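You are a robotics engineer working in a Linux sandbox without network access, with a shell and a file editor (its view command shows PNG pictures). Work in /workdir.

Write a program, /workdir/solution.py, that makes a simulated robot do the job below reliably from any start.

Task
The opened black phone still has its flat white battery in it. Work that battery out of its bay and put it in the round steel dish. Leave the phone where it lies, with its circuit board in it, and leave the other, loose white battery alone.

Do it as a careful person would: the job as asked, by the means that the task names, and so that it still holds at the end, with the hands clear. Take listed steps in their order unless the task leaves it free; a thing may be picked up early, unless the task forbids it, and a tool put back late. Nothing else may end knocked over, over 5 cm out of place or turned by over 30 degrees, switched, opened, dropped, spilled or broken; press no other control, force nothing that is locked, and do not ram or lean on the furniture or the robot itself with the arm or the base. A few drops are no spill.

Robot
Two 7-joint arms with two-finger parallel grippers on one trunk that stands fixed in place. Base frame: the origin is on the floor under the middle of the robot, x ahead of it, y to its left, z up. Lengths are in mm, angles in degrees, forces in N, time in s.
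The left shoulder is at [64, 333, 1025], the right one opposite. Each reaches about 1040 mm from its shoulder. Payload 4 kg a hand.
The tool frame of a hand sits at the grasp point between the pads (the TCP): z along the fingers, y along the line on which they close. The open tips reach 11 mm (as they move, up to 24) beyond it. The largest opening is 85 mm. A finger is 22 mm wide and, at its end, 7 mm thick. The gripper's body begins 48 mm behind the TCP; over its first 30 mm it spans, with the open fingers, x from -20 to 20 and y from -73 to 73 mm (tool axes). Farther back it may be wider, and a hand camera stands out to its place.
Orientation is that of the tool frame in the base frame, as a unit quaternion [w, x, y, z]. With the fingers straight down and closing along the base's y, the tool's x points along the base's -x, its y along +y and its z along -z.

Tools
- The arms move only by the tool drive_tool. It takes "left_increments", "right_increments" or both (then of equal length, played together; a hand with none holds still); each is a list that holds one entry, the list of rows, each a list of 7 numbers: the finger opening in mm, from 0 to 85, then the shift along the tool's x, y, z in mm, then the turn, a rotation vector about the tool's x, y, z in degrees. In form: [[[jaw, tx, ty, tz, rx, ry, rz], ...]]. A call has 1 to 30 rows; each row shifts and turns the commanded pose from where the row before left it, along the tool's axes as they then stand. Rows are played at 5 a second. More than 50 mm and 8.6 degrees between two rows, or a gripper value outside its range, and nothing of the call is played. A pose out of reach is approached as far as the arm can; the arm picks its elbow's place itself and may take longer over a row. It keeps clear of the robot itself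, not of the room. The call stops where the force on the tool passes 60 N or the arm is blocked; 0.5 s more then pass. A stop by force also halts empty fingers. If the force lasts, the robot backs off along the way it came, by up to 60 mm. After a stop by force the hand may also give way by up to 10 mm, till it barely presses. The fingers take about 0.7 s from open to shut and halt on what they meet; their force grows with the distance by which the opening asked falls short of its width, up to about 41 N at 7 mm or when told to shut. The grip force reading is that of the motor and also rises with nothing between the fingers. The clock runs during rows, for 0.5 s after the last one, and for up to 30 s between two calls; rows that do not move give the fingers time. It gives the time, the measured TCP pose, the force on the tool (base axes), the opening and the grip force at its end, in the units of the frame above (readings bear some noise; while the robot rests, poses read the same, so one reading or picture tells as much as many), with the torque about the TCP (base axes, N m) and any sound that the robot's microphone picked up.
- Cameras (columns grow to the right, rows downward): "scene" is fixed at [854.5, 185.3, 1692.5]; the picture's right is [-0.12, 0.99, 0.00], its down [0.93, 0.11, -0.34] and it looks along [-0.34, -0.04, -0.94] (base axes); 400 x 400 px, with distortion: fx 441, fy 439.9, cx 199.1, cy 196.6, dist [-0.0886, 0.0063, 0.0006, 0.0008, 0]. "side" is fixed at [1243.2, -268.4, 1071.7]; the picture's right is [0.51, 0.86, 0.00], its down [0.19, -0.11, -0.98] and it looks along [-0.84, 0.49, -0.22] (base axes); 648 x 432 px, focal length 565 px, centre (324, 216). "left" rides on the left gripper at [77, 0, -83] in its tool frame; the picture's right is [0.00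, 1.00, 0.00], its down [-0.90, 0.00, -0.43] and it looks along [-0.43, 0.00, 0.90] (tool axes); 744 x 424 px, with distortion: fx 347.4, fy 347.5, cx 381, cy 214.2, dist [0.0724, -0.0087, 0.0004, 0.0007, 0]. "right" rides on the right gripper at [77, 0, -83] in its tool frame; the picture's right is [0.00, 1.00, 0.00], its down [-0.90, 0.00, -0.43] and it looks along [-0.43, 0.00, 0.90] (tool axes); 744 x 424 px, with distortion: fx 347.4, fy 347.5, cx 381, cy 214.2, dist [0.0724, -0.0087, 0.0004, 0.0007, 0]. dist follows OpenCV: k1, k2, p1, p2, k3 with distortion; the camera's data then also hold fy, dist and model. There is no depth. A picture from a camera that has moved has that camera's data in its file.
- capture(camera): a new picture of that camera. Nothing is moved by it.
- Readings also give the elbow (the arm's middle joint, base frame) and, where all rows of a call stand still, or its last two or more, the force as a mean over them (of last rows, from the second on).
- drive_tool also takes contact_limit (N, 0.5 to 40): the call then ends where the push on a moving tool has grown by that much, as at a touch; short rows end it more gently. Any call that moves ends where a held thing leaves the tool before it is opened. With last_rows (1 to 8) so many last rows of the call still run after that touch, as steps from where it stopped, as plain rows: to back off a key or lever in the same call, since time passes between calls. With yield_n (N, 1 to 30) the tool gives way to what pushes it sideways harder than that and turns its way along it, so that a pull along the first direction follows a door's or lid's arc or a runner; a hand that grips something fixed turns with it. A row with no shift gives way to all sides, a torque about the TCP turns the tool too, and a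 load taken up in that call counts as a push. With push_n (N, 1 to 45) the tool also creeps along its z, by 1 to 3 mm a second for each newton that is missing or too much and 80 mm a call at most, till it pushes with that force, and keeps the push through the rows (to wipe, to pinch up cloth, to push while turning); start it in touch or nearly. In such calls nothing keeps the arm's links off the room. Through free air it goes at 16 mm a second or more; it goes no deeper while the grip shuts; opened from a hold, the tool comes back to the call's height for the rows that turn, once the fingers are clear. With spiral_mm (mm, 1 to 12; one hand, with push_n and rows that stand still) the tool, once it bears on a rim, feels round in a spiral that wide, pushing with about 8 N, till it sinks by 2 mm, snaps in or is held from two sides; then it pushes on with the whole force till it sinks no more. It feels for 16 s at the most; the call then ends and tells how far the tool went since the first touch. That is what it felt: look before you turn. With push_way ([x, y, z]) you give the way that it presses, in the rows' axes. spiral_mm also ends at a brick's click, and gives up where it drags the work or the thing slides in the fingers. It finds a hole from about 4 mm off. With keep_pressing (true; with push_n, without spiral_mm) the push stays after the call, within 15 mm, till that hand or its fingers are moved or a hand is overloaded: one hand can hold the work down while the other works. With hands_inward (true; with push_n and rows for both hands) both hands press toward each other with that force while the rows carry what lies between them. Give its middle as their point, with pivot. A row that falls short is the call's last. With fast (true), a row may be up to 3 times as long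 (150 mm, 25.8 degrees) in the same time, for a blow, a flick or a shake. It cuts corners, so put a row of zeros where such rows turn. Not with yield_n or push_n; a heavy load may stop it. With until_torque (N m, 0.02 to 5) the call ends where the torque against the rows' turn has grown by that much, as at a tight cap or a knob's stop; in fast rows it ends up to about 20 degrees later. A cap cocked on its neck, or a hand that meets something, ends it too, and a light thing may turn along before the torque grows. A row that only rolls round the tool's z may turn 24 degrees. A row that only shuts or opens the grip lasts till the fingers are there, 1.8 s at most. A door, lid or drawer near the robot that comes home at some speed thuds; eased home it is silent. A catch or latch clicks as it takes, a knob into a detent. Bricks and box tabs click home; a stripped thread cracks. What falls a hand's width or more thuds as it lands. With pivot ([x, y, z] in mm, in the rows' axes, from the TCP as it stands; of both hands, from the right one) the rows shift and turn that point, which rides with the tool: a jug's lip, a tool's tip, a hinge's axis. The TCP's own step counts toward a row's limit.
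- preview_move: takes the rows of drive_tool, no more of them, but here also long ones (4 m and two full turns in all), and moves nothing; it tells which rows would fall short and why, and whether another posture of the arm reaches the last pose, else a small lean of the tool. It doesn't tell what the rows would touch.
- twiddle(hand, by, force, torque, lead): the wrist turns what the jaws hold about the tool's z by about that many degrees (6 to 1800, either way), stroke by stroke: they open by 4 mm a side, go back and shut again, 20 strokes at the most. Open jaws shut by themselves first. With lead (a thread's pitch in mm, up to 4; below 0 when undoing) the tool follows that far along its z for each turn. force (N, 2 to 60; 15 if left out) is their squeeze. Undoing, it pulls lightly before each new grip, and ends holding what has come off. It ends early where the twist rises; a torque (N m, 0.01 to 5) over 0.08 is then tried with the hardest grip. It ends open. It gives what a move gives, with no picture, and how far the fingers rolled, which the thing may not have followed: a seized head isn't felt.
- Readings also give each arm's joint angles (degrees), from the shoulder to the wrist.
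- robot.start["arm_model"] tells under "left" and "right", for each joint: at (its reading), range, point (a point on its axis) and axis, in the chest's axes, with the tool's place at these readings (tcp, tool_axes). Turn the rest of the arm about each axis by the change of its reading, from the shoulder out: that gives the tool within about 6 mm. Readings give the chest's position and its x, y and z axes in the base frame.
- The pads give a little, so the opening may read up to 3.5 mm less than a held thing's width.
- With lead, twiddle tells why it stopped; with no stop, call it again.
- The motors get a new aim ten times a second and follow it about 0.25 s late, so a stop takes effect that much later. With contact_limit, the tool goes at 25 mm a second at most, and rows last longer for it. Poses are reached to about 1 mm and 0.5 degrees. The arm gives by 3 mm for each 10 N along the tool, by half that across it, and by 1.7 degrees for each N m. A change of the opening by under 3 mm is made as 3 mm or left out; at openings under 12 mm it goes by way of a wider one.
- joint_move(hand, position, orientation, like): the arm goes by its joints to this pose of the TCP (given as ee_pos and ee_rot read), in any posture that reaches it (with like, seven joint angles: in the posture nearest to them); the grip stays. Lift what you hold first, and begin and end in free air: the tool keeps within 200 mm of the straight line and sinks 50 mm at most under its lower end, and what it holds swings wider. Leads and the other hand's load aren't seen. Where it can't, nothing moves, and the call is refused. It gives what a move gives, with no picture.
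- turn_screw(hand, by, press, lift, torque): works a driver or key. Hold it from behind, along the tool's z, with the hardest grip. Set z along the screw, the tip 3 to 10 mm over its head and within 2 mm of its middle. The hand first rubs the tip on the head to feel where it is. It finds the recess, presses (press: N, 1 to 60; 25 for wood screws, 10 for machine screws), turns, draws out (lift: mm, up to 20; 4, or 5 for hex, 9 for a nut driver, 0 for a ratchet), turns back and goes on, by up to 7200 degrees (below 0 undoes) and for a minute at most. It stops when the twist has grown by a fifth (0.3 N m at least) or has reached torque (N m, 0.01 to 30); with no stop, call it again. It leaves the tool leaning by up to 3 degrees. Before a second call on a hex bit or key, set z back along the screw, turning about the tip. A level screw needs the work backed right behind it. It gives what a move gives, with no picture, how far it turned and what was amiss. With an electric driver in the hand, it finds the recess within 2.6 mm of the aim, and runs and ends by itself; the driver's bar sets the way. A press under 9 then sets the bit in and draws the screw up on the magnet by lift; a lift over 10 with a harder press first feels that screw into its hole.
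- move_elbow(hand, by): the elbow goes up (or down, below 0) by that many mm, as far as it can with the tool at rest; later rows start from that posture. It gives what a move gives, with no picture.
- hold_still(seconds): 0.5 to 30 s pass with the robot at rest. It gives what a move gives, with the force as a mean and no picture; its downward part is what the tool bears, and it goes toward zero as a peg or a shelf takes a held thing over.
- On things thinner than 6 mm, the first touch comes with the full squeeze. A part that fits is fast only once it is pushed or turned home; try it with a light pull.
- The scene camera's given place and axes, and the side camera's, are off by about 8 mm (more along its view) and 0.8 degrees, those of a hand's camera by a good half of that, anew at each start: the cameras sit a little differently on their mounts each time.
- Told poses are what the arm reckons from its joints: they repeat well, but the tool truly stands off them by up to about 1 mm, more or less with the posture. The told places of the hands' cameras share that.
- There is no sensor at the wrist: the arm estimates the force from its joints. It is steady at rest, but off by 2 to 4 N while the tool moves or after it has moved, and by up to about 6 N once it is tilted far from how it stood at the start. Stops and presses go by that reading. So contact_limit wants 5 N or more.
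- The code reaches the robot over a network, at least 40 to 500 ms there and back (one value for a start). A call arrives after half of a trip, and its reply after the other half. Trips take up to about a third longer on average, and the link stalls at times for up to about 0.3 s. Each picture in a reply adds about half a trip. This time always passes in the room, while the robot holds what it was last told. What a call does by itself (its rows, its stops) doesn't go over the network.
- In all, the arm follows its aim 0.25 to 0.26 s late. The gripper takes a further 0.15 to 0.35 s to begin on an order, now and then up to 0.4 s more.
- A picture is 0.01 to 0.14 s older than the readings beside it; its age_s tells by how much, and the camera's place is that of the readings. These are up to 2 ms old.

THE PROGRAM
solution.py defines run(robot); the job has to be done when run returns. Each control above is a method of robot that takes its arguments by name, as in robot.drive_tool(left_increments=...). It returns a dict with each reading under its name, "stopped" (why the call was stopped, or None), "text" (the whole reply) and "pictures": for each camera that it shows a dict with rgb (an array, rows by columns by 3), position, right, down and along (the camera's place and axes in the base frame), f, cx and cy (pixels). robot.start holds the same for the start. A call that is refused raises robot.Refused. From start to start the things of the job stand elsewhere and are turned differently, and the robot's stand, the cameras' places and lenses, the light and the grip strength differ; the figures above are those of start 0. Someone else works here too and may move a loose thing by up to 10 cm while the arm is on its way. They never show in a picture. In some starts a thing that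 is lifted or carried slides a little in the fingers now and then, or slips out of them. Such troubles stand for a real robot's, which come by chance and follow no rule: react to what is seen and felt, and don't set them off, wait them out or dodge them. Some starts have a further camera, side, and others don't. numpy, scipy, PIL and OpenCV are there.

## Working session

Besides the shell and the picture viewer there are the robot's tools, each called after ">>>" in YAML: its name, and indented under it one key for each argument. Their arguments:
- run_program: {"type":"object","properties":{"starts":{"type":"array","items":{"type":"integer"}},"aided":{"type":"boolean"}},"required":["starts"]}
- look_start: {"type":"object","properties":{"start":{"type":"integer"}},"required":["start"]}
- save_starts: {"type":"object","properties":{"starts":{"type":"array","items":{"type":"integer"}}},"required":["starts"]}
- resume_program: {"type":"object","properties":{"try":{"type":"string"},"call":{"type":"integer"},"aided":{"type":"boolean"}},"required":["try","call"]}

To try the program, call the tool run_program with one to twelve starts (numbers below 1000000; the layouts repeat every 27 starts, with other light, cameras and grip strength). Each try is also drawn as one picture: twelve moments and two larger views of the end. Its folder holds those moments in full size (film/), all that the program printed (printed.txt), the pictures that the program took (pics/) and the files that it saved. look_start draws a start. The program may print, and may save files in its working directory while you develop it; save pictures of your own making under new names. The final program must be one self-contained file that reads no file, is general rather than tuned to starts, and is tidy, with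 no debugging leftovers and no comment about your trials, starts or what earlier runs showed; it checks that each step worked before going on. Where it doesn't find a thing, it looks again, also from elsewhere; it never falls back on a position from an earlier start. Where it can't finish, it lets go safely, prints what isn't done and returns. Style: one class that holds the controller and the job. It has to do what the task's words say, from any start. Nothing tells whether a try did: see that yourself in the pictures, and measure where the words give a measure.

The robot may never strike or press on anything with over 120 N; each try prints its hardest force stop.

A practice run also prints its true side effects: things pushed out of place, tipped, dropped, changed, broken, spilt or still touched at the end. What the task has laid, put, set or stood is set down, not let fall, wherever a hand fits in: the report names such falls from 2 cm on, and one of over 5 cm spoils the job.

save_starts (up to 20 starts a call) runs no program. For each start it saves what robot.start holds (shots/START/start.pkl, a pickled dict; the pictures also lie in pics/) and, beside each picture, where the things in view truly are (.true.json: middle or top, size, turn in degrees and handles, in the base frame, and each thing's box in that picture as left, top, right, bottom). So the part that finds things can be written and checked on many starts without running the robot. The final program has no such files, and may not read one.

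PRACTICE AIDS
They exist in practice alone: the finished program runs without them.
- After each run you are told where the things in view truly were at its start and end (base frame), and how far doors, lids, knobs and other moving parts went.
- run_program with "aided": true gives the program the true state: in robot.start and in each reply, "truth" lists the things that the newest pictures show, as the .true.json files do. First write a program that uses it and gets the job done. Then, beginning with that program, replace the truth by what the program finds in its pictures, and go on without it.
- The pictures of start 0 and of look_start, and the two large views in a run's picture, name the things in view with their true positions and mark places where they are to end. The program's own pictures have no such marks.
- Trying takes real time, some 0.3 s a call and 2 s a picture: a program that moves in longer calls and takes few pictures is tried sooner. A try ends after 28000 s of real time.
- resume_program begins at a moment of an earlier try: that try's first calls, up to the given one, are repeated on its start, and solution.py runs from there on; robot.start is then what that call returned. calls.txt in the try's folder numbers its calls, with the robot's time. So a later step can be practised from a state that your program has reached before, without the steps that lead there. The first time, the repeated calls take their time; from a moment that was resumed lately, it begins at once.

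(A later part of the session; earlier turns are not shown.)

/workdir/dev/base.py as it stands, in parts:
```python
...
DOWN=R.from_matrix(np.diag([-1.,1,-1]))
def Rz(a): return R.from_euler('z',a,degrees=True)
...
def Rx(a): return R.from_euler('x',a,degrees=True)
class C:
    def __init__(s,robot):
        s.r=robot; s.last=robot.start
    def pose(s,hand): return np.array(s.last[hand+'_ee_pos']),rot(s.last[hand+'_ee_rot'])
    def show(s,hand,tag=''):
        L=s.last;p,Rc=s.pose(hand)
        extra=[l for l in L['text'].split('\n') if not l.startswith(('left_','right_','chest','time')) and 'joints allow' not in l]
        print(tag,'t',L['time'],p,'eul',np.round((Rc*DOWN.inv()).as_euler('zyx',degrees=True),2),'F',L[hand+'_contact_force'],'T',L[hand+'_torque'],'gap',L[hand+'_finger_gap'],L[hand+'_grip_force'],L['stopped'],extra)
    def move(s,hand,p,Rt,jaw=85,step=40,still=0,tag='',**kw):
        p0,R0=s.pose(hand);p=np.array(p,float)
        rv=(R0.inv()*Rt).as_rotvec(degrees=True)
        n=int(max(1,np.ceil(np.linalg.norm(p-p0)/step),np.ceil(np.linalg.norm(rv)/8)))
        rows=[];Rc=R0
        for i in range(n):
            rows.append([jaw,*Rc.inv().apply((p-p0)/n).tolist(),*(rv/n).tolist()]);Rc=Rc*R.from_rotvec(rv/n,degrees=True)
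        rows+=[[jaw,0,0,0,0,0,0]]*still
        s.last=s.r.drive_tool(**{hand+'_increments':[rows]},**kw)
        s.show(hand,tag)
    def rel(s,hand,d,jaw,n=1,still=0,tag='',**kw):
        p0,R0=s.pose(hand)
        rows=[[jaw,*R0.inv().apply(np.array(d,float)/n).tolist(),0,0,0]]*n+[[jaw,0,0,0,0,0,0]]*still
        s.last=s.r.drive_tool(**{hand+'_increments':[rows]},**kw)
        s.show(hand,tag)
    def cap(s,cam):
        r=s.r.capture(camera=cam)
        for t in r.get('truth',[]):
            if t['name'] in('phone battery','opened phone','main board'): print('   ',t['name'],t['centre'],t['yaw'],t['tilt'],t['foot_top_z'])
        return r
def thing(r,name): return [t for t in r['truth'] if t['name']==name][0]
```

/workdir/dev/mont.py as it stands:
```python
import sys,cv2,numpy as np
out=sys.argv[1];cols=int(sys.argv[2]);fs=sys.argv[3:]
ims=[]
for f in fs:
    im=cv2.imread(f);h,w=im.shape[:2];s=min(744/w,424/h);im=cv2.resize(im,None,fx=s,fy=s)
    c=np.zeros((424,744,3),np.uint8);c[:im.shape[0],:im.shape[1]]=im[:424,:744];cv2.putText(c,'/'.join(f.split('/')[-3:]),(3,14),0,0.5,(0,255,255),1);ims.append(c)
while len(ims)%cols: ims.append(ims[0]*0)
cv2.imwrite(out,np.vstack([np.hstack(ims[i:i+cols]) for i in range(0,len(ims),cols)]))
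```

View /workdir/view/a.png

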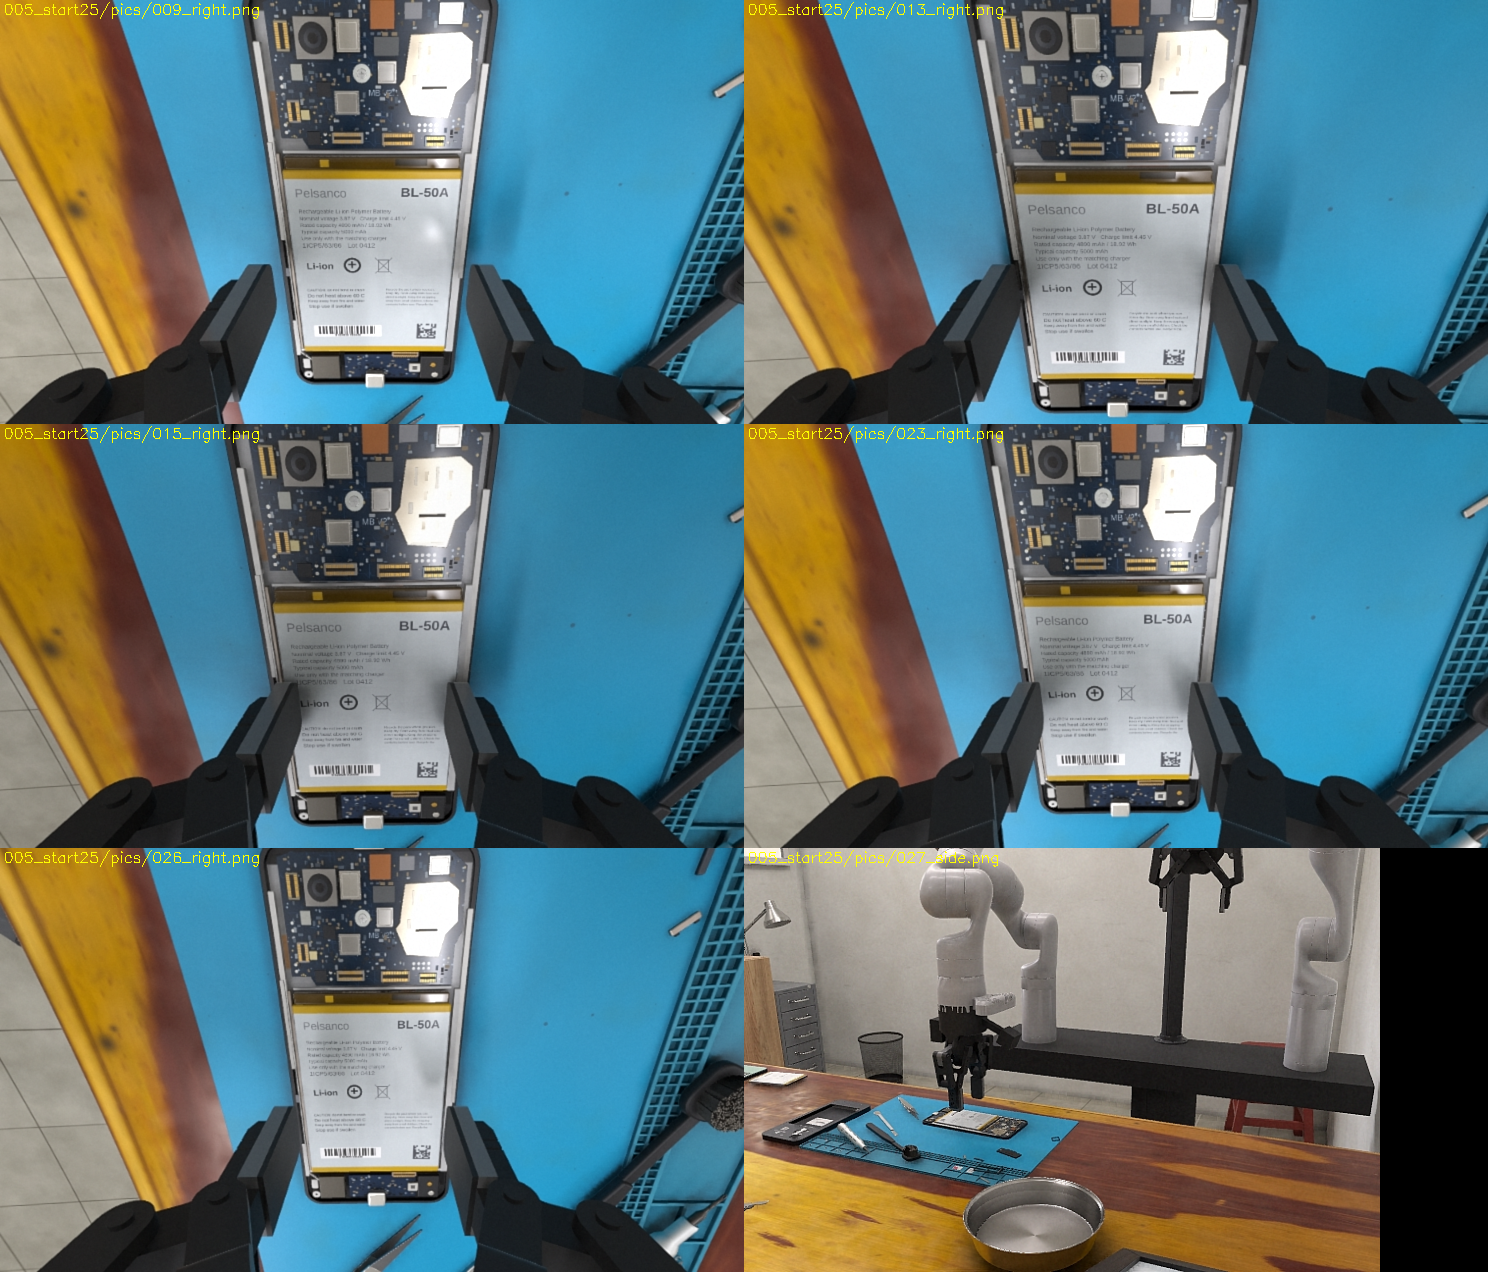

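```bash
cd /workdir; cat >> dev/base.py <<'E'
def goto(c,h,p,Rt,jaw):
    c.move(h,p,Rt,jaw,tag='  mv');c.move(h,p,Rt,jaw,tag='  mv')
E
sed -i 's/^class C:/np.set_printoptions(suppress=True,precision=2)\nclass C:/' dev/base.py
cat dev/base.py > solution.py; cat >> solution.py <<'E'
def run(robot):
    c=C(robot);h='right'
    B=np.array(thing(robot.start,'phone battery')['centre'])+[0.3,0,0]
    Rt=Rz(-2)*DOWN
    def probe(p,Rt,jaw,tag):
        goto(c,h,p+[0,0,26],Rt,jaw)
        c.rel(h,[0,0,-20],jaw,n=20,contact_limit=6,tag=tag)
        c.rel(h,[0,0,-3],jaw,still=2,tag=tag)
        c.rel(h,[0,0,15],jaw,tag='  up')
    goto(c,h,B+[0,0,60],Rt,70)
    probe(B,Rt,70,'top70')
    probe(B+[-55,0,-3],Rt,70,'mat70')
    probe(B+[-55,0,-3],Rt,85,'mat85')
    probe(B+[-55,0,0],Rt,64,'mat64')
    probe(B+[-55,0,0],Rt,55,'mat55')
    probe(B+[-55,0,3],Rt,0,'mat0')
    goto(c,h,B+[0,0,50],Rt,70)
    Rt=Rz(-92)*DOWN
    probe(B,Rt,73,'rim73')
    probe(B,Rt,70,'rim70')
    probe(B,Rt,67,'rim67')
    probe(B,Rt,64,'rim64')
    probe(B,Rt,61,'rim61')
    probe(B,Rt,58,'rim58')
    probe(B,Rt,55,'rim55')
    goto(c,h,B+[0,0,26],Rt,70)
    c.rel(h,[0,0,-20],70,n=20,contact_limit=6,tag='t')
    c.rel(h,[0,0,-4],70,still=2,tag='t')
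    for j in (67,64,61,58,55):
        c.rel(h,[0,0,0],j,still=2,tag='close')
        c.cap(h)
    c.rel(h,[0,0,30],j,n=15,tag='lift')
    c.cap(h)
E
```

```text
(no output)
```

>>> run_program:
  starts: [25]
  aided: true

```text
start 25: the program ran to its end; ended at 125 s after 85 calls; force stops 0; side effects: none; picture: runs/006_start25/film.png
truly, at the start (base frame, mm): phone battery middle [673.0, -183.0, 767.0], turned -92.0 degrees; steel parts dish middle [941.0, 60.0, 781.0], turned 92.0 degrees; camera gasket middle [682.0, -24.0, 763.0], turned -58.0 degrees; sprung arm of the tweezers middle [656.0, -314.0, 767.0], turned to 4.2 degrees (shut 4.0, open 0.0); steel tweezers middle [657.0, -312.0, 763.0], turned 52.0 degrees
truly, at the end (base frame, mm): phone battery middle [673.0, -183.0, 768.0], turned -92.0 degrees; steel parts dish middle [941.0, 60.0, 781.0], turned 92.0 degrees; opened phone middle [673.0, -170.0, 765.0], turned -92.0 degrees; repair mat middle [725.0, -192.0, 762.0], turned -90.0 degrees; main board middle [675.0, -115.0, 766.0], turned -92.0 degrees; board screw middle [672.0, -112.0, 764.0], turned -92.0 degrees; power key middle [787.0, -121.0, 763.0], turned -142.0 degrees; sprung arm of the tweezers middle [656.0, -314.0, 767.0], turned to 4.2 degrees (shut 4.0, open 0.0); cleaning brush middle [788.0, -250.0, 772.0], turned -118.0 degrees; pry tool middle [726.0, -307.0, 763.0], turned -126.0 degrees; steel tweezers middle [658.0, -312.0, 763.0], turned 52.0 degrees; speaker cover middle [753.0, -67.0, 763.0], turned -104.0 degrees; fingerprint sensor middle [789.0, -98.0, 763.0], turned -94.0 degrees; camera gasket middle [682.0, -24.0, 763.0], turned -58.0 degrees; sim card middle [820.0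, -112.0, 762.0], turned -88.0 degrees; precision screwdriver middle [814.0, -289.0, 770.0], turned -120.0 degrees
truly, parts that move: sprung arm of the tweezers turns from 4 (shut) to 0 (open) degrees: 4.2 at the start, 4.2 to 4.2 on the way, 4.2 at the end; screwdriver swivel cap turns from 0 (shut) to 360 (open) degrees: -0 at the start, -0 to -0 on the way, -0 at the end
as asked; the commanded pose now lies on the row's line, as far along as the tool got"]
t t 114.2 [ 674.1 -183.2  782.6] eul [-91.94   0.16  -0.16] F [0.2, 1.8, 5.5] T [-0.52, 0.33, -0.06] gap 70.3 2.2 None []
close t 115.5 [ 674.8 -182.8  784.6] eul [-91.94   0.    -0.  ] F [-2.0, 0.8, 7.9] T [-0.32, 0.12, -0.18] gap 64.3 6.9 None []
    phone battery [673.0, -183.0, 766.0] -92.0 0 [764.0, 769.0]
    opened phone [673.0, -170.0, 765.0] -92.0 0 [762.0, 769.0]
    main board [675.0, -115.0, 766.0] -92.0 0 [764.0, 768.0]
close t 117.9 [ 673.7 -182.9  785. ] eul [-92.11  -0.24  -0.25] F [1.3, 1.0, 0.5] T [-0.23, 0.43, 0.07] gap 63.1 4.7 stopped in row 3 (right hand): the held thing left the tool; the commanded pose is now the measured one ['stopped in row 3 (right hand): the held thing left the tool; the commanded pose is now the measured one']
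    phone battery [673.0, -183.0, 767.0] -92.0 0 [764.0, 769.0]
    opened phone [673.0, -170.0, 765.0] -92.0 0 [762.0, 769.0]
    main board [675.0, -115.0, 766.0] -92.0 0 [764.0, 768.0]
close t 119.5 [ 673.7 -182.8  785.2] eul [-92.11  -0.32  -0.33] F [0.9, 0.9, 1.6] T [-0.24, 0.4, 0.06] gap 62.8 20.3 None []
    phone battery [673.0, -183.0, 767.0] -92.0 0 [764.0, 769.0]
    opened phone [673.0, -170.0, 765.0] -92.0 0 [762.0, 769.0]
    main board [675.0, -115.0, 766.0] -92.0 0 [764.0, 768.0]
close t 120.9 [ 673.7 -182.8  785.2] eul [-92.11  -0.32  -0.33] F [0.9, 1.2, 1.8] T [-0.28, 0.36, 0.08] gap 62.8 20.3 None []
    phone battery [673.0, -183.0, 767.0] -92.0 0 [764.0, 769.0]
    opened phone [673.0, -170.0, 765.0] -92.0 0 [762.0, 769.0]
    main board [675.0, -115.0, 766.0] -92.0 0 [764.0, 768.0]
close t 122.8 [ 673.7 -182.8  785.2] eul [-92.11  -0.4   -0.25] F [1.1, 1.0, 2.0] T [-0.25, 0.41, 0.07] gap 62.8 35.0 None []
    phone battery [673.0, -183.0, 767.0] -92.0 0 [764.0, 769.0]
    opened phone [673.0, -170.0, 765.0] -92.0 0 [762.0, 769.0]
    main board [675.0, -115.0, 766.0] -92.0 0 [764.0, 768.0]
lift t 125.0 [ 673.8 -182.8  800.3] eul [-92.11  -0.32  -0.33] F [0.9, 0.9, -1.6] T [-0.19, 0.27, 0.01] gap 55.2 0.0 stopped in row 9 (right hand): the held thing left the tool; the commanded pose is now the measured one ['stopped in row 9 (right hand): the held thing left the tool; the commanded pose is now the measured one']
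    phone battery [673.0, -183.0, 768.0] -92.0 2 [764.0, 771.0]
    opened phone [673.0, -170.0, 765.0] -92.0 0 [762.0, 769.0]
    main board [675.0, -115.0, 766.0] -92.0 0 [764.0, 768.0]
```

```bash
cd /workdir; d=$(ls -d runs/* | tail -1); grep -v '^  ' $d/printed.txt | cut -c1-150; python3 dev/mont.py view/a.png 2 $(ls $d/pics/*.png | grep -v 000_ | tail -6)
```

```text
top70 t 8.7 [ 674.4 -183.4  785.3] eul [-1.83 -0.    0.11] F [0.8, 1.7, 1.7] T [-0.43, 0.1, 0.22] gap 70.3 0.4 stopped in row 13 (right hand): the for
top70 t 9.9 [ 674.6 -183.2  785.1] eul [-1.83 -0.23 -0.  ] F [1.7, 1.5, 4.7] T [-0.34, 0.05, 0.19] gap 70.8 1.2 None []
mat70 t 16.5 [ 618.8 -182.4  778.6] eul [-1.72 -0.11 -0.35] F [-0.1, 0.7, 1.8] T [-0.2, 0.02, 0.02] gap 70.3 0.0 stopped in row 15 (right hand): the f
mat70 t 17.7 [ 618.9 -181.9  778.2] eul [-1.72 -0.23 -0.23] F [-1.2, 0.6, 4.9] T [-0.1, 0.04, 0.05] gap 70.8 1.5 None []
mat85 t 25.5 [ 619.  -183.3  773. ] eul [-2.06  0.23  0.12] F [1.6, 1.3, 2.0] T [-0.46, 0.29, 0.2] gap 85.2 0.6 stopped in row 20 (right hand): the fo
mat85 t 26.7 [ 619.1 -183.3  772.8] eul [-2.18  0.11  0.  ] F [0.0, 0.9, 6.4] T [-0.51, 0.26, 0.14] gap 85.2 0.2 None []
mat64 t 33.6 [ 618.5 -183.3  780.3] eul [-1.72 -0.35  0.11] F [0.7, 1.7, 1.2] T [-0.42, 0.27, 0.09] gap 64.3 0.7 stopped in row 17 (right hand): the f
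mat64 t 34.9 [ 618.6 -183.2  780.1] eul [-1.72 -0.34 -0.01] F [-0.7, 1.5, 5.1] T [-0.47, 0.32, 0.06] gap 64.8 0.6 None []
mat55 t 41.6 [ 618.6 -182.5  782.1] eul [-2.06 -0.23  0.11] F [1.7, 1.4, 2.6] T [-0.36, 0.4, 0.06] gap 55.2 0.4 stopped in row 16 (right hand): the fo
mat55 t 42.8 [ 618.6 -182.4  781.9] eul [-2.06 -0.34 -0.01] F [0.6, 1.2, 6.6] T [-0.43, 0.46, 0.05] gap 55.6 0.7 None []
mat0 t 49.1 [ 617.8 -183.7  786.1] eul [-2.06  0.23 -0.22] F [0.2, 0.5, 1.5] T [-0.21, 0.28, 0.03] gap 0.0 25.8 stopped in row 14 (right hand): the fo
mat0 t 50.4 [ 617.8 -183.6  786. ] eul [-2.06  0.12 -0.34] F [-1.2, 0.0, 5.8] T [-0.23, 0.28, 0.02] gap 0.0 25.8 None []
rim73 t 62.0 [ 673.2 -182.9  777.4] eul [-92.27  -0.16  -0.  ] F [0.8, 0.7, 2.0] T [-0.14, 0.16, -0.03] gap 74.0 4.7 stopped in row 20 (right hand): t
rim73 t 63.2 [ 673.2 -182.9  777.4] eul [-92.27  -0.16  -0.  ] F [-0.8, 0.2, 5.7] T [-0.15, 0.22, 0.01] gap 74.0 5.4 None []
rim70 t 70.3 [ 674.  -182.9  782.9] eul [-92.11   0.24  -0.08] F [1.8, 0.0, 2.2] T [-0.05, 0.22, 0.09] gap 70.0 0.9 stopped in row 15 (right hand): th
rim70 t 71.5 [ 673.8 -182.9  782.7] eul [-92.11   0.08  -0.08] F [2.6, -0.2, 6.0] T [-0.08, 0.4, 0.13] gap 70.3 0.6 None []
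rim67 t 77.8 [ 674.1 -182.8  784. ] eul [-91.7   -0.08   0.24] F [0.1, 0.9, 1.0] T [-0.27, 0.19, 0.01] gap 67.2 0.1 stopped in row 14 (right hand): th
rim67 t 79.0 [ 674.1 -182.8  783.8] eul [-91.7   -0.25   0.24] F [1.0, 0.9, 4.2] T [-0.3, 0.2, -0.01] gap 67.2 0.6 None []
rim64 t 85.1 [ 674.1 -182.3  786.1] eul [-91.94  -0.     0.16] F [2.1, 1.9, 2.0] T [-0.52, 0.3, 0.05] gap 64.0 0.1 stopped in row 13 (right hand): the
rim64 t 86.3 [ 674.3 -182.2  785.7] eul [-91.94   0.08   0.24] F [1.5, 1.8, 4.8] T [-0.52, 0.4, 0.07] gap 64.3 1.3 None []
rim61 t 91.9 [ 673.9 -182.2  787.6] eul [-91.94   0.09  -0.24] F [1.5, 0.3, 1.9] T [-0.3, 0.17, 0.11] gap 61.2 0.9 stopped in row 11 (right hand): the
rim61 t 93.2 [ 673.5 -182.1  787.2] eul [-91.94   0.09  -0.24] F [1.6, 1.2, 5.0] T [-0.28, 0.36, 0.1] gap 61.6 0.6 None []
rim58 t 98.6 [ 674.2 -182.4  788.1] eul [-91.94   0.08   0.08] F [0.4, 0.6, 1.5] T [-0.14, 0.01, 0.02] gap 58.0 0.1 stopped in row 9 (right hand): the
rim58 t 99.8 [ 674.  -182.3  788. ] eul [-91.94  -0.     0.16] F [0.9, 0.4, 5.0] T [-0.16, 0.15, 0.02] gap 58.3 0.1 None []
rim55 t 105.3 [ 673.9 -182.9  789.2] eul [-91.78  -0.08   0.08] F [0.7, 1.1, 0.8] T [-0.32, 0.36, 0.03] gap 55.2 0.5 stopped in row 9 (right hand): th
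rim55 t 106.5 [ 673.5 -182.8  789.1] eul [-91.78  -0.08   0.08] F [1.7, 1.1, 5.0] T [-0.32, 0.53, 0.04] gap 55.2 0.2 None []
t t 113.0 [ 674.2 -183.3  783.1] eul [-91.94   0.16  -0.16] F [0.8, 1.6, 1.0] T [-0.48, 0.26, 0.0] gap 70.0 0.3 stopped in row 15 (right hand): the fo
t t 114.2 [ 674.1 -183.2  782.6] eul [-91.94   0.16  -0.16] F [0.2, 1.8, 5.5] T [-0.52, 0.33, -0.06] gap 70.3 2.2 None []
close t 115.5 [ 674.8 -182.8  784.6] eul [-91.94   0.    -0.  ] F [-2.0, 0.8, 7.9] T [-0.32, 0.12, -0.18] gap 64.3 6.9 None []
close t 117.9 [ 673.7 -182.9  785. ] eul [-92.11  -0.24  -0.25] F [1.3, 1.0, 0.5] T [-0.23, 0.43, 0.07] gap 63.1 4.7 stopped in row 3 (right hand): th
close t 119.5 [ 673.7 -182.8  785.2] eul [-92.11  -0.32  -0.33] F [0.9, 0.9, 1.6] T [-0.24, 0.4, 0.06] gap 62.8 20.3 None []
close t 120.9 [ 673.7 -182.8  785.2] eul [-92.11  -0.32  -0.33] F [0.9, 1.2, 1.8] T [-0.28, 0.36, 0.08] gap 62.8 20.3 None []
close t 122.8 [ 673.7 -182.8  785.2] eul [-92.11  -0.4   -0.25] F [1.1, 1.0, 2.0] T [-0.25, 0.41, 0.07] gap 62.8 35.0 None []
lift t 125.0 [ 673.8 -182.8  800.3] eul [-92.11  -0.32  -0.33] F [0.9, 0.9, -1.6] T [-0.19, 0.27, 0.01] gap 55.2 0.0 stopped in row 9 (right hand): th
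```

```bash
cd /workdir; tail -16 runs/006_start25/calls.txt; cat dev/base.py > solution.py; cat >> solution.py <<'E'
def run(robot):
    c=C(robot);h='right'
    c.show(h)
    j=61
    for i in range(8):
        c.rel(h,[0,0,2],j,still=2,tag='lift')
        c.cap(h)
    for i in range(4):
        c.rel(h,[0,0,0],j,still=10,tag='hold')
    c.cap(h)
E
```

```text
70 108.6 s drive_tool
71 109.4 s drive_tool
72 113.0 s drive_tool
73 114.2 s drive_tool
74 115.5 s drive_tool
75 115.6 s capture
76 117.9 s drive_tool
77 118.0 s capture
78 119.5 s drive_tool
79 119.6 s capture
80 120.9 s drive_tool
81 121.0 s capture
82 122.8 s drive_tool
83 122.9 s capture
84 125.0 s drive_tool
85 125.1 s capture
```

>>> resume_program:
  try: "006_start25"
  call: 79
  aided: true

```text
start 25: the program ran to its end; ended at 142 s after 21 calls; force stops 0; side effects: none; picture: runs/007_start25/film.png
truly, at the start (base frame, mm): phone battery middle [673.0, -183.0, 767.0], turned -92.0 degrees; steel parts dish middle [941.0, 60.0, 781.0], turned 92.0 degrees; camera gasket middle [682.0, -24.0, 763.0], turned -58.0 degrees; sprung arm of the tweezers middle [656.0, -314.0, 767.0], turned to 4.2 degrees (shut 4.0, open 0.0); steel tweezers middle [657.0, -312.0, 763.0], turned 52.0 degrees
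truly, at the end (base frame, mm): phone battery middle [674.0, -183.0, 768.0], turned -92.0 degrees; steel parts dish middle [941.0, 60.0, 781.0], turned 92.0 degrees; opened phone middle [674.0, -170.0, 765.0], turned -92.0 degrees; repair mat middle [725.0, -192.0, 762.0], turned -90.0 degrees; main board middle [676.0, -115.0, 766.0], turned -92.0 degrees; board screw middle [673.0, -112.0, 764.0], turned -92.0 degrees; power key middle [787.0, -121.0, 763.0], turned -142.0 degrees; sprung arm of the tweezers middle [656.0, -314.0, 767.0], turned to 4.2 degrees (shut 4.0, open 0.0); cleaning brush middle [788.0, -250.0, 772.0], turned -118.0 degrees; pry tool middle [726.0, -307.0, 763.0], turned -126.0 degrees; steel tweezers middle [658.0, -312.0, 763.0], turned 52.0 degrees; speaker cover middle [753.0, -67.0, 763.0], turned -104.0 degrees; fingerprint sensor middle [789.0, -98.0, 763.0], turned -94.0 degrees; camera gasket middle [682.0, -24.0, 763.0], turned -58.0 degrees; sim card middle [820.0, -112.0, 762.0], turned -88.0 degrees; precision screwdriver middle [814.0, -289.0, 770.0], turned -120.0 degrees
truly, parts that move: sprung arm of the tweezers turns from 4 (shut) to 0 (open) degrees: 4.2 at the start, 4.2 to 4.2 on the way, 4.2 at the end; screwdriver swivel cap turns from 0 (shut) to 360 (open) degrees: -0 at the start, -0 to -0 on the way, -0 at the end
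115.0, 766.0] -92.0 0 [764.0, 768.0]
lift t 125.1 [ 674.2 -183.2  792.2] eul [-92.11  -0.16  -0.33] F [0.2, 1.9, -2.1] T [-0.26, 0.18, 0.08] gap 62.8 20.5 None []
    phone battery [674.0, -183.0, 773.0] -92.0 0 [771.0, 776.0]
    opened phone [674.0, -170.0, 765.0] -92.0 0 [762.0, 769.0]
    main board [676.0, -115.0, 766.0] -92.0 0 [764.0, 768.0]
lift t 126.5 [ 674.4 -183.1  794.9] eul [-92.11  -0.32  -0.33] F [0.0, 1.9, -1.0] T [-0.29, 0.2, 0.04] gap 56.4 0.1 stopped in row 3 (right hand): the held thing left the tool; the commanded pose is now the measured one ['stopped in row 3 (right hand): the held thing left the tool; the commanded pose is now the measured one']
    phone battery [674.0, -183.0, 768.0] -92.0 2 [764.0, 771.0]
    opened phone [674.0, -170.0, 765.0] -92.0 0 [762.0, 769.0]
    main board [676.0, -115.0, 766.0] -92.0 0 [764.0, 768.0]
lift t 127.8 [ 674.3 -183.3  796.6] eul [-92.11  -0.32  -0.33] F [0.8, 1.8, -1.0] T [-0.26, 0.3, -0.02] gap 61.2 0.1 None []
    phone battery [674.0, -183.0, 768.0] -92.0 2 [764.0, 771.0]
    opened phone [674.0, -170.0, 765.0] -92.0 0 [762.0, 769.0]
    main board [676.0, -115.0, 766.0] -92.0 0 [764.0, 768.0]
lift t 129.2 [ 674.1 -183.3  798.8] eul [-92.11  -0.32  -0.33] F [0.8, 1.7, -1.1] T [-0.28, 0.26, -0.07] gap 61.2 0.2 None []
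    phone battery [674.0, -183.0, 768.0] -92.0 2 [764.0, 771.0]
    opened phone [674.0, -170.0, 765.0] -92.0 0 [762.0, 769.0]
    main board [676.0, -115.0, 766.0] -92.0 0 [764.0, 768.0]
lift t 130.6 [ 674.3 -183.4  800.7] eul [-92.11  -0.32  -0.33] F [0.3, 1.3, -1.1] T [-0.21, 0.13, -0.08] gap 61.2 0.0 None []
    phone battery [674.0, -183.0, 768.0] -92.0 2 [764.0, 771.0]
    opened phone [674.0, -170.0, 765.0] -92.0 0 [762.0, 769.0]
    main board [676.0, -115.0, 766.0] -92.0 0 [764.0, 768.0]
hold t 133.6 [ 674.3 -183.4  800.6] eul [-92.11  -0.32  -0.33] F [0.4, 1.4, -1.0] T [-0.23, 0.13, -0.08] gap 61.2 0.0 None []
hold t 136.4 [ 674.3 -183.4  800.6] eul [-92.11  -0.32  -0.33] F [0.4, 1.4, -1.1] T [-0.22, 0.13, -0.08] gap 61.2 0.0 None []
hold t 139.2 [ 674.3 -183.4  800.6] eul [-92.11  -0.32  -0.33] F [0.5, 1.4, -1.1] T [-0.22, 0.14, -0.09] gap 61.2 0.0 None []
hold t 142.0 [ 674.3 -183.4  800.6] eul [-92.11  -0.16  -0.33] F [0.4, 1.4, -1.0] T [-0.22, 0.14, -0.08] gap 61.2 0.1 None []
    phone battery [674.0, -183.0, 768.0] -92.0 2 [764.0, 771.0]
    opened phone [674.0, -170.0, 765.0] -92.0 0 [762.0, 769.0]
    main board [676.0, -115.0, 766.0] -92.0 0 [764.0, 768.0]
```

```bash
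cd /workdir; d=$(ls -d runs/* | tail -1); grep -v 'main board' $d/printed.txt | cut -c1-170; python3 dev/mont.py view/a.png 2 $(ls $d/pics/*.png | grep -v 000_ | tail -6)
```

```text
 t 119.6 [ 673.5 -182.9  785.3] eul [-92.11  -0.32  -0.33] F [0.9, 1.1, 1.6] T [-0.26, 0.4, 0.07] gap 62.8 20.1 None ['taken']
lift t 120.9 [ 674.2 -183.1  786.4] eul [-92.11  -0.16  -0.33] F [0.6, 1.1, -1.4] T [-0.27, 0.35, 0.08] gap 62.8 20.6 None []
    phone battery [674.0, -183.0, 767.0] -92.0 0 [765.0, 770.0]
    opened phone [674.0, -170.0, 765.0] -92.0 0 [762.0, 769.0]
lift t 122.3 [ 674.3 -183.   788.1] eul [-92.11  -0.16  -0.33] F [0.8, 1.1, -1.6] T [-0.21, 0.35, 0.09] gap 62.8 20.0 None []
    phone battery [674.0, -183.0, 769.0] -92.0 0 [767.0, 772.0]
    opened phone [674.0, -170.0, 765.0] -92.0 0 [762.0, 769.0]
lift t 123.7 [ 674.4 -183.2  790.4] eul [-92.11  -0.16  -0.33] F [0.3, 1.6, -2.1] T [-0.25, 0.22, 0.05] gap 62.8 20.0 None []
    phone battery [674.0, -183.0, 772.0] -92.0 0 [769.0, 774.0]
    opened phone [674.0, -170.0, 765.0] -92.0 0 [762.0, 769.0]
lift t 125.1 [ 674.2 -183.2  792.2] eul [-92.11  -0.16  -0.33] F [0.2, 1.9, -2.1] T [-0.26, 0.18, 0.08] gap 62.8 20.5 None []
    phone battery [674.0, -183.0, 773.0] -92.0 0 [771.0, 776.0]
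    opened phone [674.0, -170.0, 765.0] -92.0 0 [762.0, 769.0]
lift t 126.5 [ 674.4 -183.1  794.9] eul [-92.11  -0.32  -0.33] F [0.0, 1.9, -1.0] T [-0.29, 0.2, 0.04] gap 56.4 0.1 stopped in row 3 (right hand): the held thing left the
    phone battery [674.0, -183.0, 768.0] -92.0 2 [764.0, 771.0]
    opened phone [674.0, -170.0, 765.0] -92.0 0 [762.0, 769.0]
lift t 127.8 [ 674.3 -183.3  796.6] eul [-92.11  -0.32  -0.33] F [0.8, 1.8, -1.0] T [-0.26, 0.3, -0.02] gap 61.2 0.1 None []
    phone battery [674.0, -183.0, 768.0] -92.0 2 [764.0, 771.0]
    opened phone [674.0, -170.0, 765.0] -92.0 0 [762.0, 769.0]
lift t 129.2 [ 674.1 -183.3  798.8] eul [-92.11  -0.32  -0.33] F [0.8, 1.7, -1.1] T [-0.28, 0.26, -0.07] gap 61.2 0.2 None []
    phone battery [674.0, -183.0, 768.0] -92.0 2 [764.0, 771.0]
    opened phone [674.0, -170.0, 765.0] -92.0 0 [762.0, 769.0]
lift t 130.6 [ 674.3 -183.4  800.7] eul [-92.11  -0.32  -0.33] F [0.3, 1.3, -1.1] T [-0.21, 0.13, -0.08] gap 61.2 0.0 None []
    phone battery [674.0, -183.0, 768.0] -92.0 2 [764.0, 771.0]
    opened phone [674.0, -170.0, 765.0] -92.0 0 [762.0, 769.0]
hold t 133.6 [ 674.3 -183.4  800.6] eul [-92.11  -0.32  -0.33] F [0.4, 1.4, -1.0] T [-0.23, 0.13, -0.08] gap 61.2 0.0 None []
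hold t 136.4 [ 674.3 -183.4  800.6] eul [-92.11  -0.32  -0.33] F [0.4, 1.4, -1.1] T [-0.22, 0.13, -0.08] gap 61.2 0.0 None []
hold t 139.2 [ 674.3 -183.4  800.6] eul [-92.11  -0.32  -0.33] F [0.5, 1.4, -1.1] T [-0.22, 0.14, -0.09] gap 61.2 0.0 None []
hold t 142.0 [ 674.3 -183.4  800.6] eul [-92.11  -0.16  -0.33] F [0.4, 1.4, -1.0] T [-0.22, 0.14, -0.08] gap 61.2 0.1 None []
    phone battery [674.0, -183.0, 768.0] -92.0 2 [764.0, 771.0]
    opened phone [674.0, -170.0, 765.0] -92.0 0 [762.0, 769.0]
```

View /workdir/view/a.png

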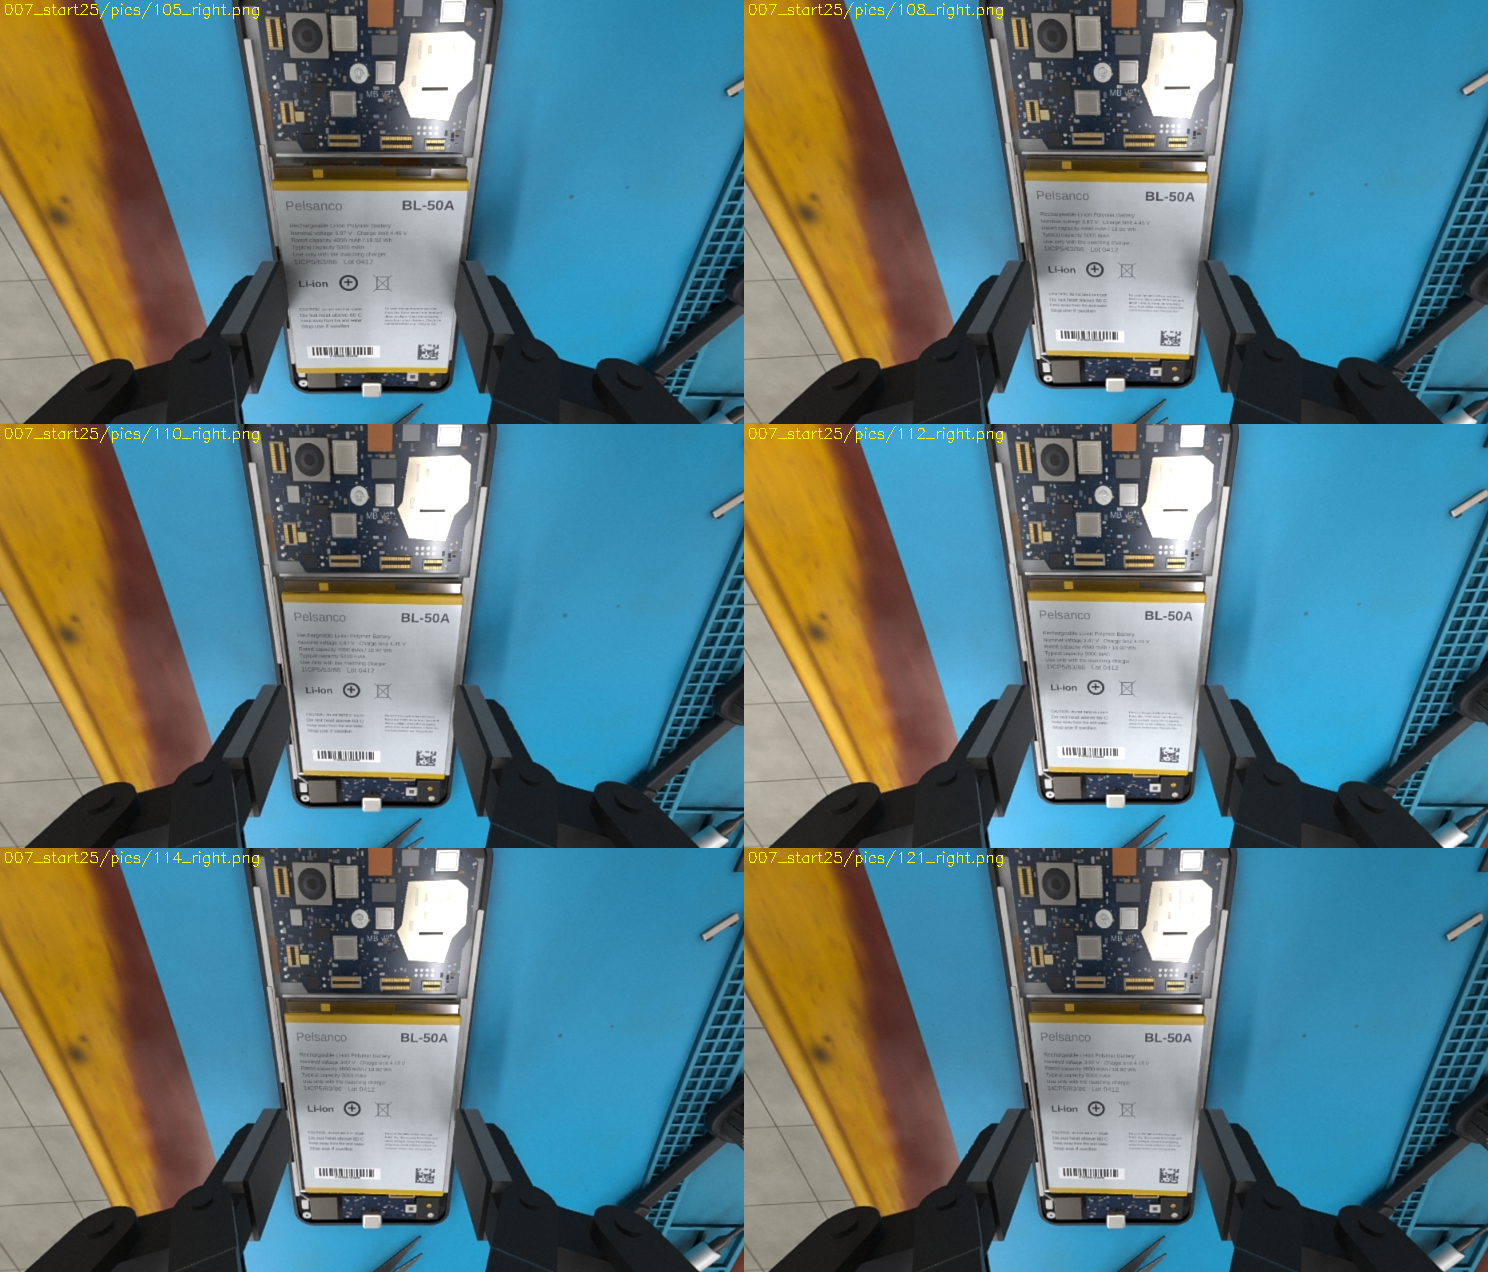

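```bash
cd /workdir; cat dev/base.py > solution.py; cat >> solution.py <<'E'
def run(robot):
    c=C(robot);h='right'
    c.show(h)
    j=61
    c.rel(h,[0,0,5],j,n=2,still=2,tag='lift')
    for i in range(4):
        c.rel(h,[0,0,0],j,still=15,tag='hold')
        c.cap(h)
    for i in range(8):
        c.rel(h,[0,0,1],j,still=2,tag='lift')
    c.cap(h)
E
```

```text
(no output)
```

>>> resume_program:
  try: "006_start25"
  call: 79
  aided: true

```text
start 25: the program ran to its end; ended at 144 s after 18 calls; force stops 0; side effects: none; picture: runs/008_start25/film.png
truly, at the start (base frame, mm): phone battery middle [673.0, -183.0, 767.0], turned -92.0 degrees; steel parts dish middle [941.0, 60.0, 781.0], turned 92.0 degrees; camera gasket middle [682.0, -24.0, 763.0], turned -58.0 degrees; sprung arm of the tweezers middle [656.0, -314.0, 767.0], turned to 4.2 degrees (shut 4.0, open 0.0); steel tweezers middle [657.0, -312.0, 763.0], turned 52.0 degrees
truly, at the end (base frame, mm): phone battery middle [677.0, -182.0, 768.0], turned -92.0 degrees; steel parts dish middle [941.0, 60.0, 781.0], turned 92.0 degrees; opened phone middle [674.0, -169.0, 765.0], turned -93.0 degrees; repair mat middle [725.0, -192.0, 762.0], turned -90.0 degrees; main board middle [676.0, -114.0, 766.0], turned -93.0 degrees; board screw middle [674.0, -112.0, 764.0], turned -93.0 degrees; power key middle [787.0, -121.0, 763.0], turned -142.0 degrees; cleaning brush middle [788.0, -250.0, 772.0], turned -118.0 degrees; sprung arm of the tweezers middle [656.0, -314.0, 767.0], turned to 4.2 degrees (shut 4.0, open 0.0); pry tool middle [726.0, -307.0, 763.0], turned -126.0 degrees; steel tweezers middle [658.0, -312.0, 763.0], turned 52.0 degrees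; speaker cover middle [753.0, -67.0, 763.0], turned -104.0 degrees; fingerprint sensor middle [789.0, -98.0, 763.0], turned -94.0 degrees; camera gasket middle [682.0, -24.0, 763.0], turned -58.0 degrees; sim card middle [820.0, -112.0, 762.0], turned -88.0 degrees; precision screwdriver middle [814.0, -289.0, 770.0], turned -120.0 degrees
truly, parts that move: sprung arm of the tweezers turns from 4 (shut) to 0 (open) degrees: 4.2 at the start, 4.2 to 4.2 on the way, 4.2 at the end
y [673.0, -183.0, 771.0] -92.0 0 [768.0, 773.0]
    opened phone [673.0, -170.0, 765.0] -92.0 0 [762.0, 769.0]
    main board [675.0, -115.0, 766.0] -92.0 0 [764.0, 768.0]
hold t 128.9 [ 674.1 -183.1  789.3] eul [-92.11  -0.16  -0.33] F [0.8, 0.8, -1.6] T [-0.27, 0.28, 0.06] gap 62.8 20.6 None []
    phone battery [674.0, -183.0, 771.0] -92.0 0 [768.0, 773.0]
    opened phone [673.0, -170.0, 765.0] -92.0 0 [762.0, 769.0]
    main board [675.0, -115.0, 766.0] -92.0 0 [764.0, 768.0]
hold t 132.9 [ 674.1 -183.1  789.3] eul [-92.11  -0.16  -0.33] F [0.8, 0.9, -1.6] T [-0.28, 0.27, 0.05] gap 62.8 20.3 None []
    phone battery [674.0, -183.0, 771.0] -92.0 0 [768.0, 773.0]
    opened phone [673.0, -170.0, 765.0] -92.0 0 [762.0, 769.0]
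    main board [675.0, -115.0, 766.0] -92.0 0 [764.0, 768.0]
hold t 134.3 [ 674.3 -183.2  791.2] eul [-92.11  -0.4   -0.25] F [0.7, 0.5, 1.8] T [-0.22, 0.18, 0.12] gap 56.9 0.2 stopped in row 5 (right hand): the held thing left the tool; the commanded pose is now the measured one ['stopped in row 5 (right hand): the held thing left the tool; the commanded pose is now the measured one']
    phone battery [677.0, -182.0, 768.0] -92.0 2 [764.0, 771.0]
    opened phone [674.0, -169.0, 765.0] -93.0 0 [762.0, 769.0]
    main board [676.0, -114.0, 766.0] -93.0 0 [764.0, 768.0]
lift t 135.7 [ 674.1 -183.1  791.6] eul [-92.11  -0.4   -0.25] F [0.8, 1.0, -0.4] T [-0.26, 0.25, 0.13] gap 61.6 0.0 None []
lift t 136.9 [ 674.1 -183.   792.9] eul [-92.11  -0.4   -0.25] F [0.9, 1.0, -0.9] T [-0.3, 0.25, 0.1] gap 61.6 0.0 None []
lift t 138.1 [ 674.2 -183.   793.8] eul [-92.11  -0.4   -0.25] F [0.5, 1.2, -1.1] T [-0.3, 0.25, 0.06] gap 61.6 0.0 None []
lift t 139.3 [ 674.1 -183.   794.9] eul [-92.11  -0.4   -0.25] F [0.3, 0.8, -1.1] T [-0.26, 0.2, 0.07] gap 61.6 0.0 None []
lift t 140.5 [ 674.3 -183.3  796.1] eul [-92.11  -0.4   -0.25] F [0.1, 0.8, -1.6] T [-0.28, 0.2, 0.04] gap 61.6 0.0 None []
lift t 141.7 [ 674.1 -183.   797.1] eul [-92.11  -0.4   -0.25] F [-0.3, 0.6, -1.8] T [-0.25, 0.14, 0.06] gap 61.6 0.0 None []
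lift t 142.9 [ 674.2 -183.3  797.9] eul [-92.11  -0.4   -0.25] F [-0.2, 0.7, -1.7] T [-0.28, 0.14, 0.05] gap 61.6 0.0 None []
lift t 144.1 [ 674.1 -183.2  799.3] eul [-92.11  -0.4   -0.25] F [0.0, 0.7, -1.9] T [-0.3, 0.17, 0.04] gap 61.6 0.1 None []
    phone battery [677.0, -182.0, 768.0] -92.0 2 [764.0, 771.0]
    opened phone [674.0, -169.0, 765.0] -93.0 0 [762.0, 769.0]
    main board [676.0, -114.0, 766.0] -93.0 0 [764.0, 768.0]
```

```bash
cd /workdir; d=$(ls -d runs/* | tail -1); grep -v 'main board' $d/printed.txt | cut -c1-170; cat dev/base.py > solution.py; cat >> solution.py <<'E'
def run(robot):
    c=C(robot);h='right'
    B=np.array(thing(robot.start,'phone battery')['centre'])+[0.0,0,0]
    Rt=Rz(-92)*DOWN
    goto(c,h,B+[0,0,60],Rt,68)
    goto(c,h,B+[0,0,24],Rt,68)
    c.rel(h,[0,0,-12],68,n=12,contact_limit=6,tag='t')
    j=61
    c.rel(h,[0,0,0],65,still=3,tag='close')
    c.rel(h,[0,0,0],j,still=3,tag='close')
    for i in range(8):
        c.rel(h,[0,0,3],j,still=1,tag='lift')
    c.rel(h,[0,0,0],j,still=15,tag='hold')
    c.cap(h)
E
```

```text
 t 119.6 [ 673.7 -183.1  785.3] eul [-92.11  -0.32  -0.33] F [0.9, 1.1, 1.6] T [-0.26, 0.4, 0.07] gap 62.8 20.9 None ['taken']
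lift t 121.1 [ 674.  -183.1  789.1] eul [-92.11  -0.16  -0.33] F [0.6, 0.8, -1.6] T [-0.26, 0.23, 0.06] gap 62.8 20.0 None []
hold t 124.9 [ 674.1 -183.1  789.3] eul [-92.11  -0.16  -0.33] F [0.7, 0.8, -1.6] T [-0.28, 0.26, 0.06] gap 62.8 20.1 None []
    phone battery [673.0, -183.0, 771.0] -92.0 0 [768.0, 773.0]
    opened phone [673.0, -170.0, 765.0] -92.0 0 [762.0, 769.0]
hold t 128.9 [ 674.1 -183.1  789.3] eul [-92.11  -0.16  -0.33] F [0.8, 0.8, -1.6] T [-0.27, 0.28, 0.06] gap 62.8 20.6 None []
    phone battery [674.0, -183.0, 771.0] -92.0 0 [768.0, 773.0]
    opened phone [673.0, -170.0, 765.0] -92.0 0 [762.0, 769.0]
hold t 132.9 [ 674.1 -183.1  789.3] eul [-92.11  -0.16  -0.33] F [0.8, 0.9, -1.6] T [-0.28, 0.27, 0.05] gap 62.8 20.3 None []
    phone battery [674.0, -183.0, 771.0] -92.0 0 [768.0, 773.0]
    opened phone [673.0, -170.0, 765.0] -92.0 0 [762.0, 769.0]
hold t 134.3 [ 674.3 -183.2  791.2] eul [-92.11  -0.4   -0.25] F [0.7, 0.5, 1.8] T [-0.22, 0.18, 0.12] gap 56.9 0.2 stopped in row 5 (right hand): the held thing left the
    phone battery [677.0, -182.0, 768.0] -92.0 2 [764.0, 771.0]
    opened phone [674.0, -169.0, 765.0] -93.0 0 [762.0, 769.0]
lift t 135.7 [ 674.1 -183.1  791.6] eul [-92.11  -0.4   -0.25] F [0.8, 1.0, -0.4] T [-0.26, 0.25, 0.13] gap 61.6 0.0 None []
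lift t 136.9 [ 674.1 -183.   792.9] eul [-92.11  -0.4   -0.25] F [0.9, 1.0, -0.9] T [-0.3, 0.25, 0.1] gap 61.6 0.0 None []
lift t 138.1 [ 674.2 -183.   793.8] eul [-92.11  -0.4   -0.25] F [0.5, 1.2, -1.1] T [-0.3, 0.25, 0.06] gap 61.6 0.0 None []
lift t 139.3 [ 674.1 -183.   794.9] eul [-92.11  -0.4   -0.25] F [0.3, 0.8, -1.1] T [-0.26, 0.2, 0.07] gap 61.6 0.0 None []
lift t 140.5 [ 674.3 -183.3  796.1] eul [-92.11  -0.4   -0.25] F [0.1, 0.8, -1.6] T [-0.28, 0.2, 0.04] gap 61.6 0.0 None []
lift t 141.7 [ 674.1 -183.   797.1] eul [-92.11  -0.4   -0.25] F [-0.3, 0.6, -1.8] T [-0.25, 0.14, 0.06] gap 61.6 0.0 None []
lift t 142.9 [ 674.2 -183.3  797.9] eul [-92.11  -0.4   -0.25] F [-0.2, 0.7, -1.7] T [-0.28, 0.14, 0.05] gap 61.6 0.0 None []
lift t 144.1 [ 674.1 -183.2  799.3] eul [-92.11  -0.4   -0.25] F [0.0, 0.7, -1.9] T [-0.3, 0.17, 0.04] gap 61.6 0.1 None []
    phone battery [677.0, -182.0, 768.0] -92.0 2 [764.0, 771.0]
    opened phone [674.0, -169.0, 765.0] -93.0 0 [762.0, 769.0]
```

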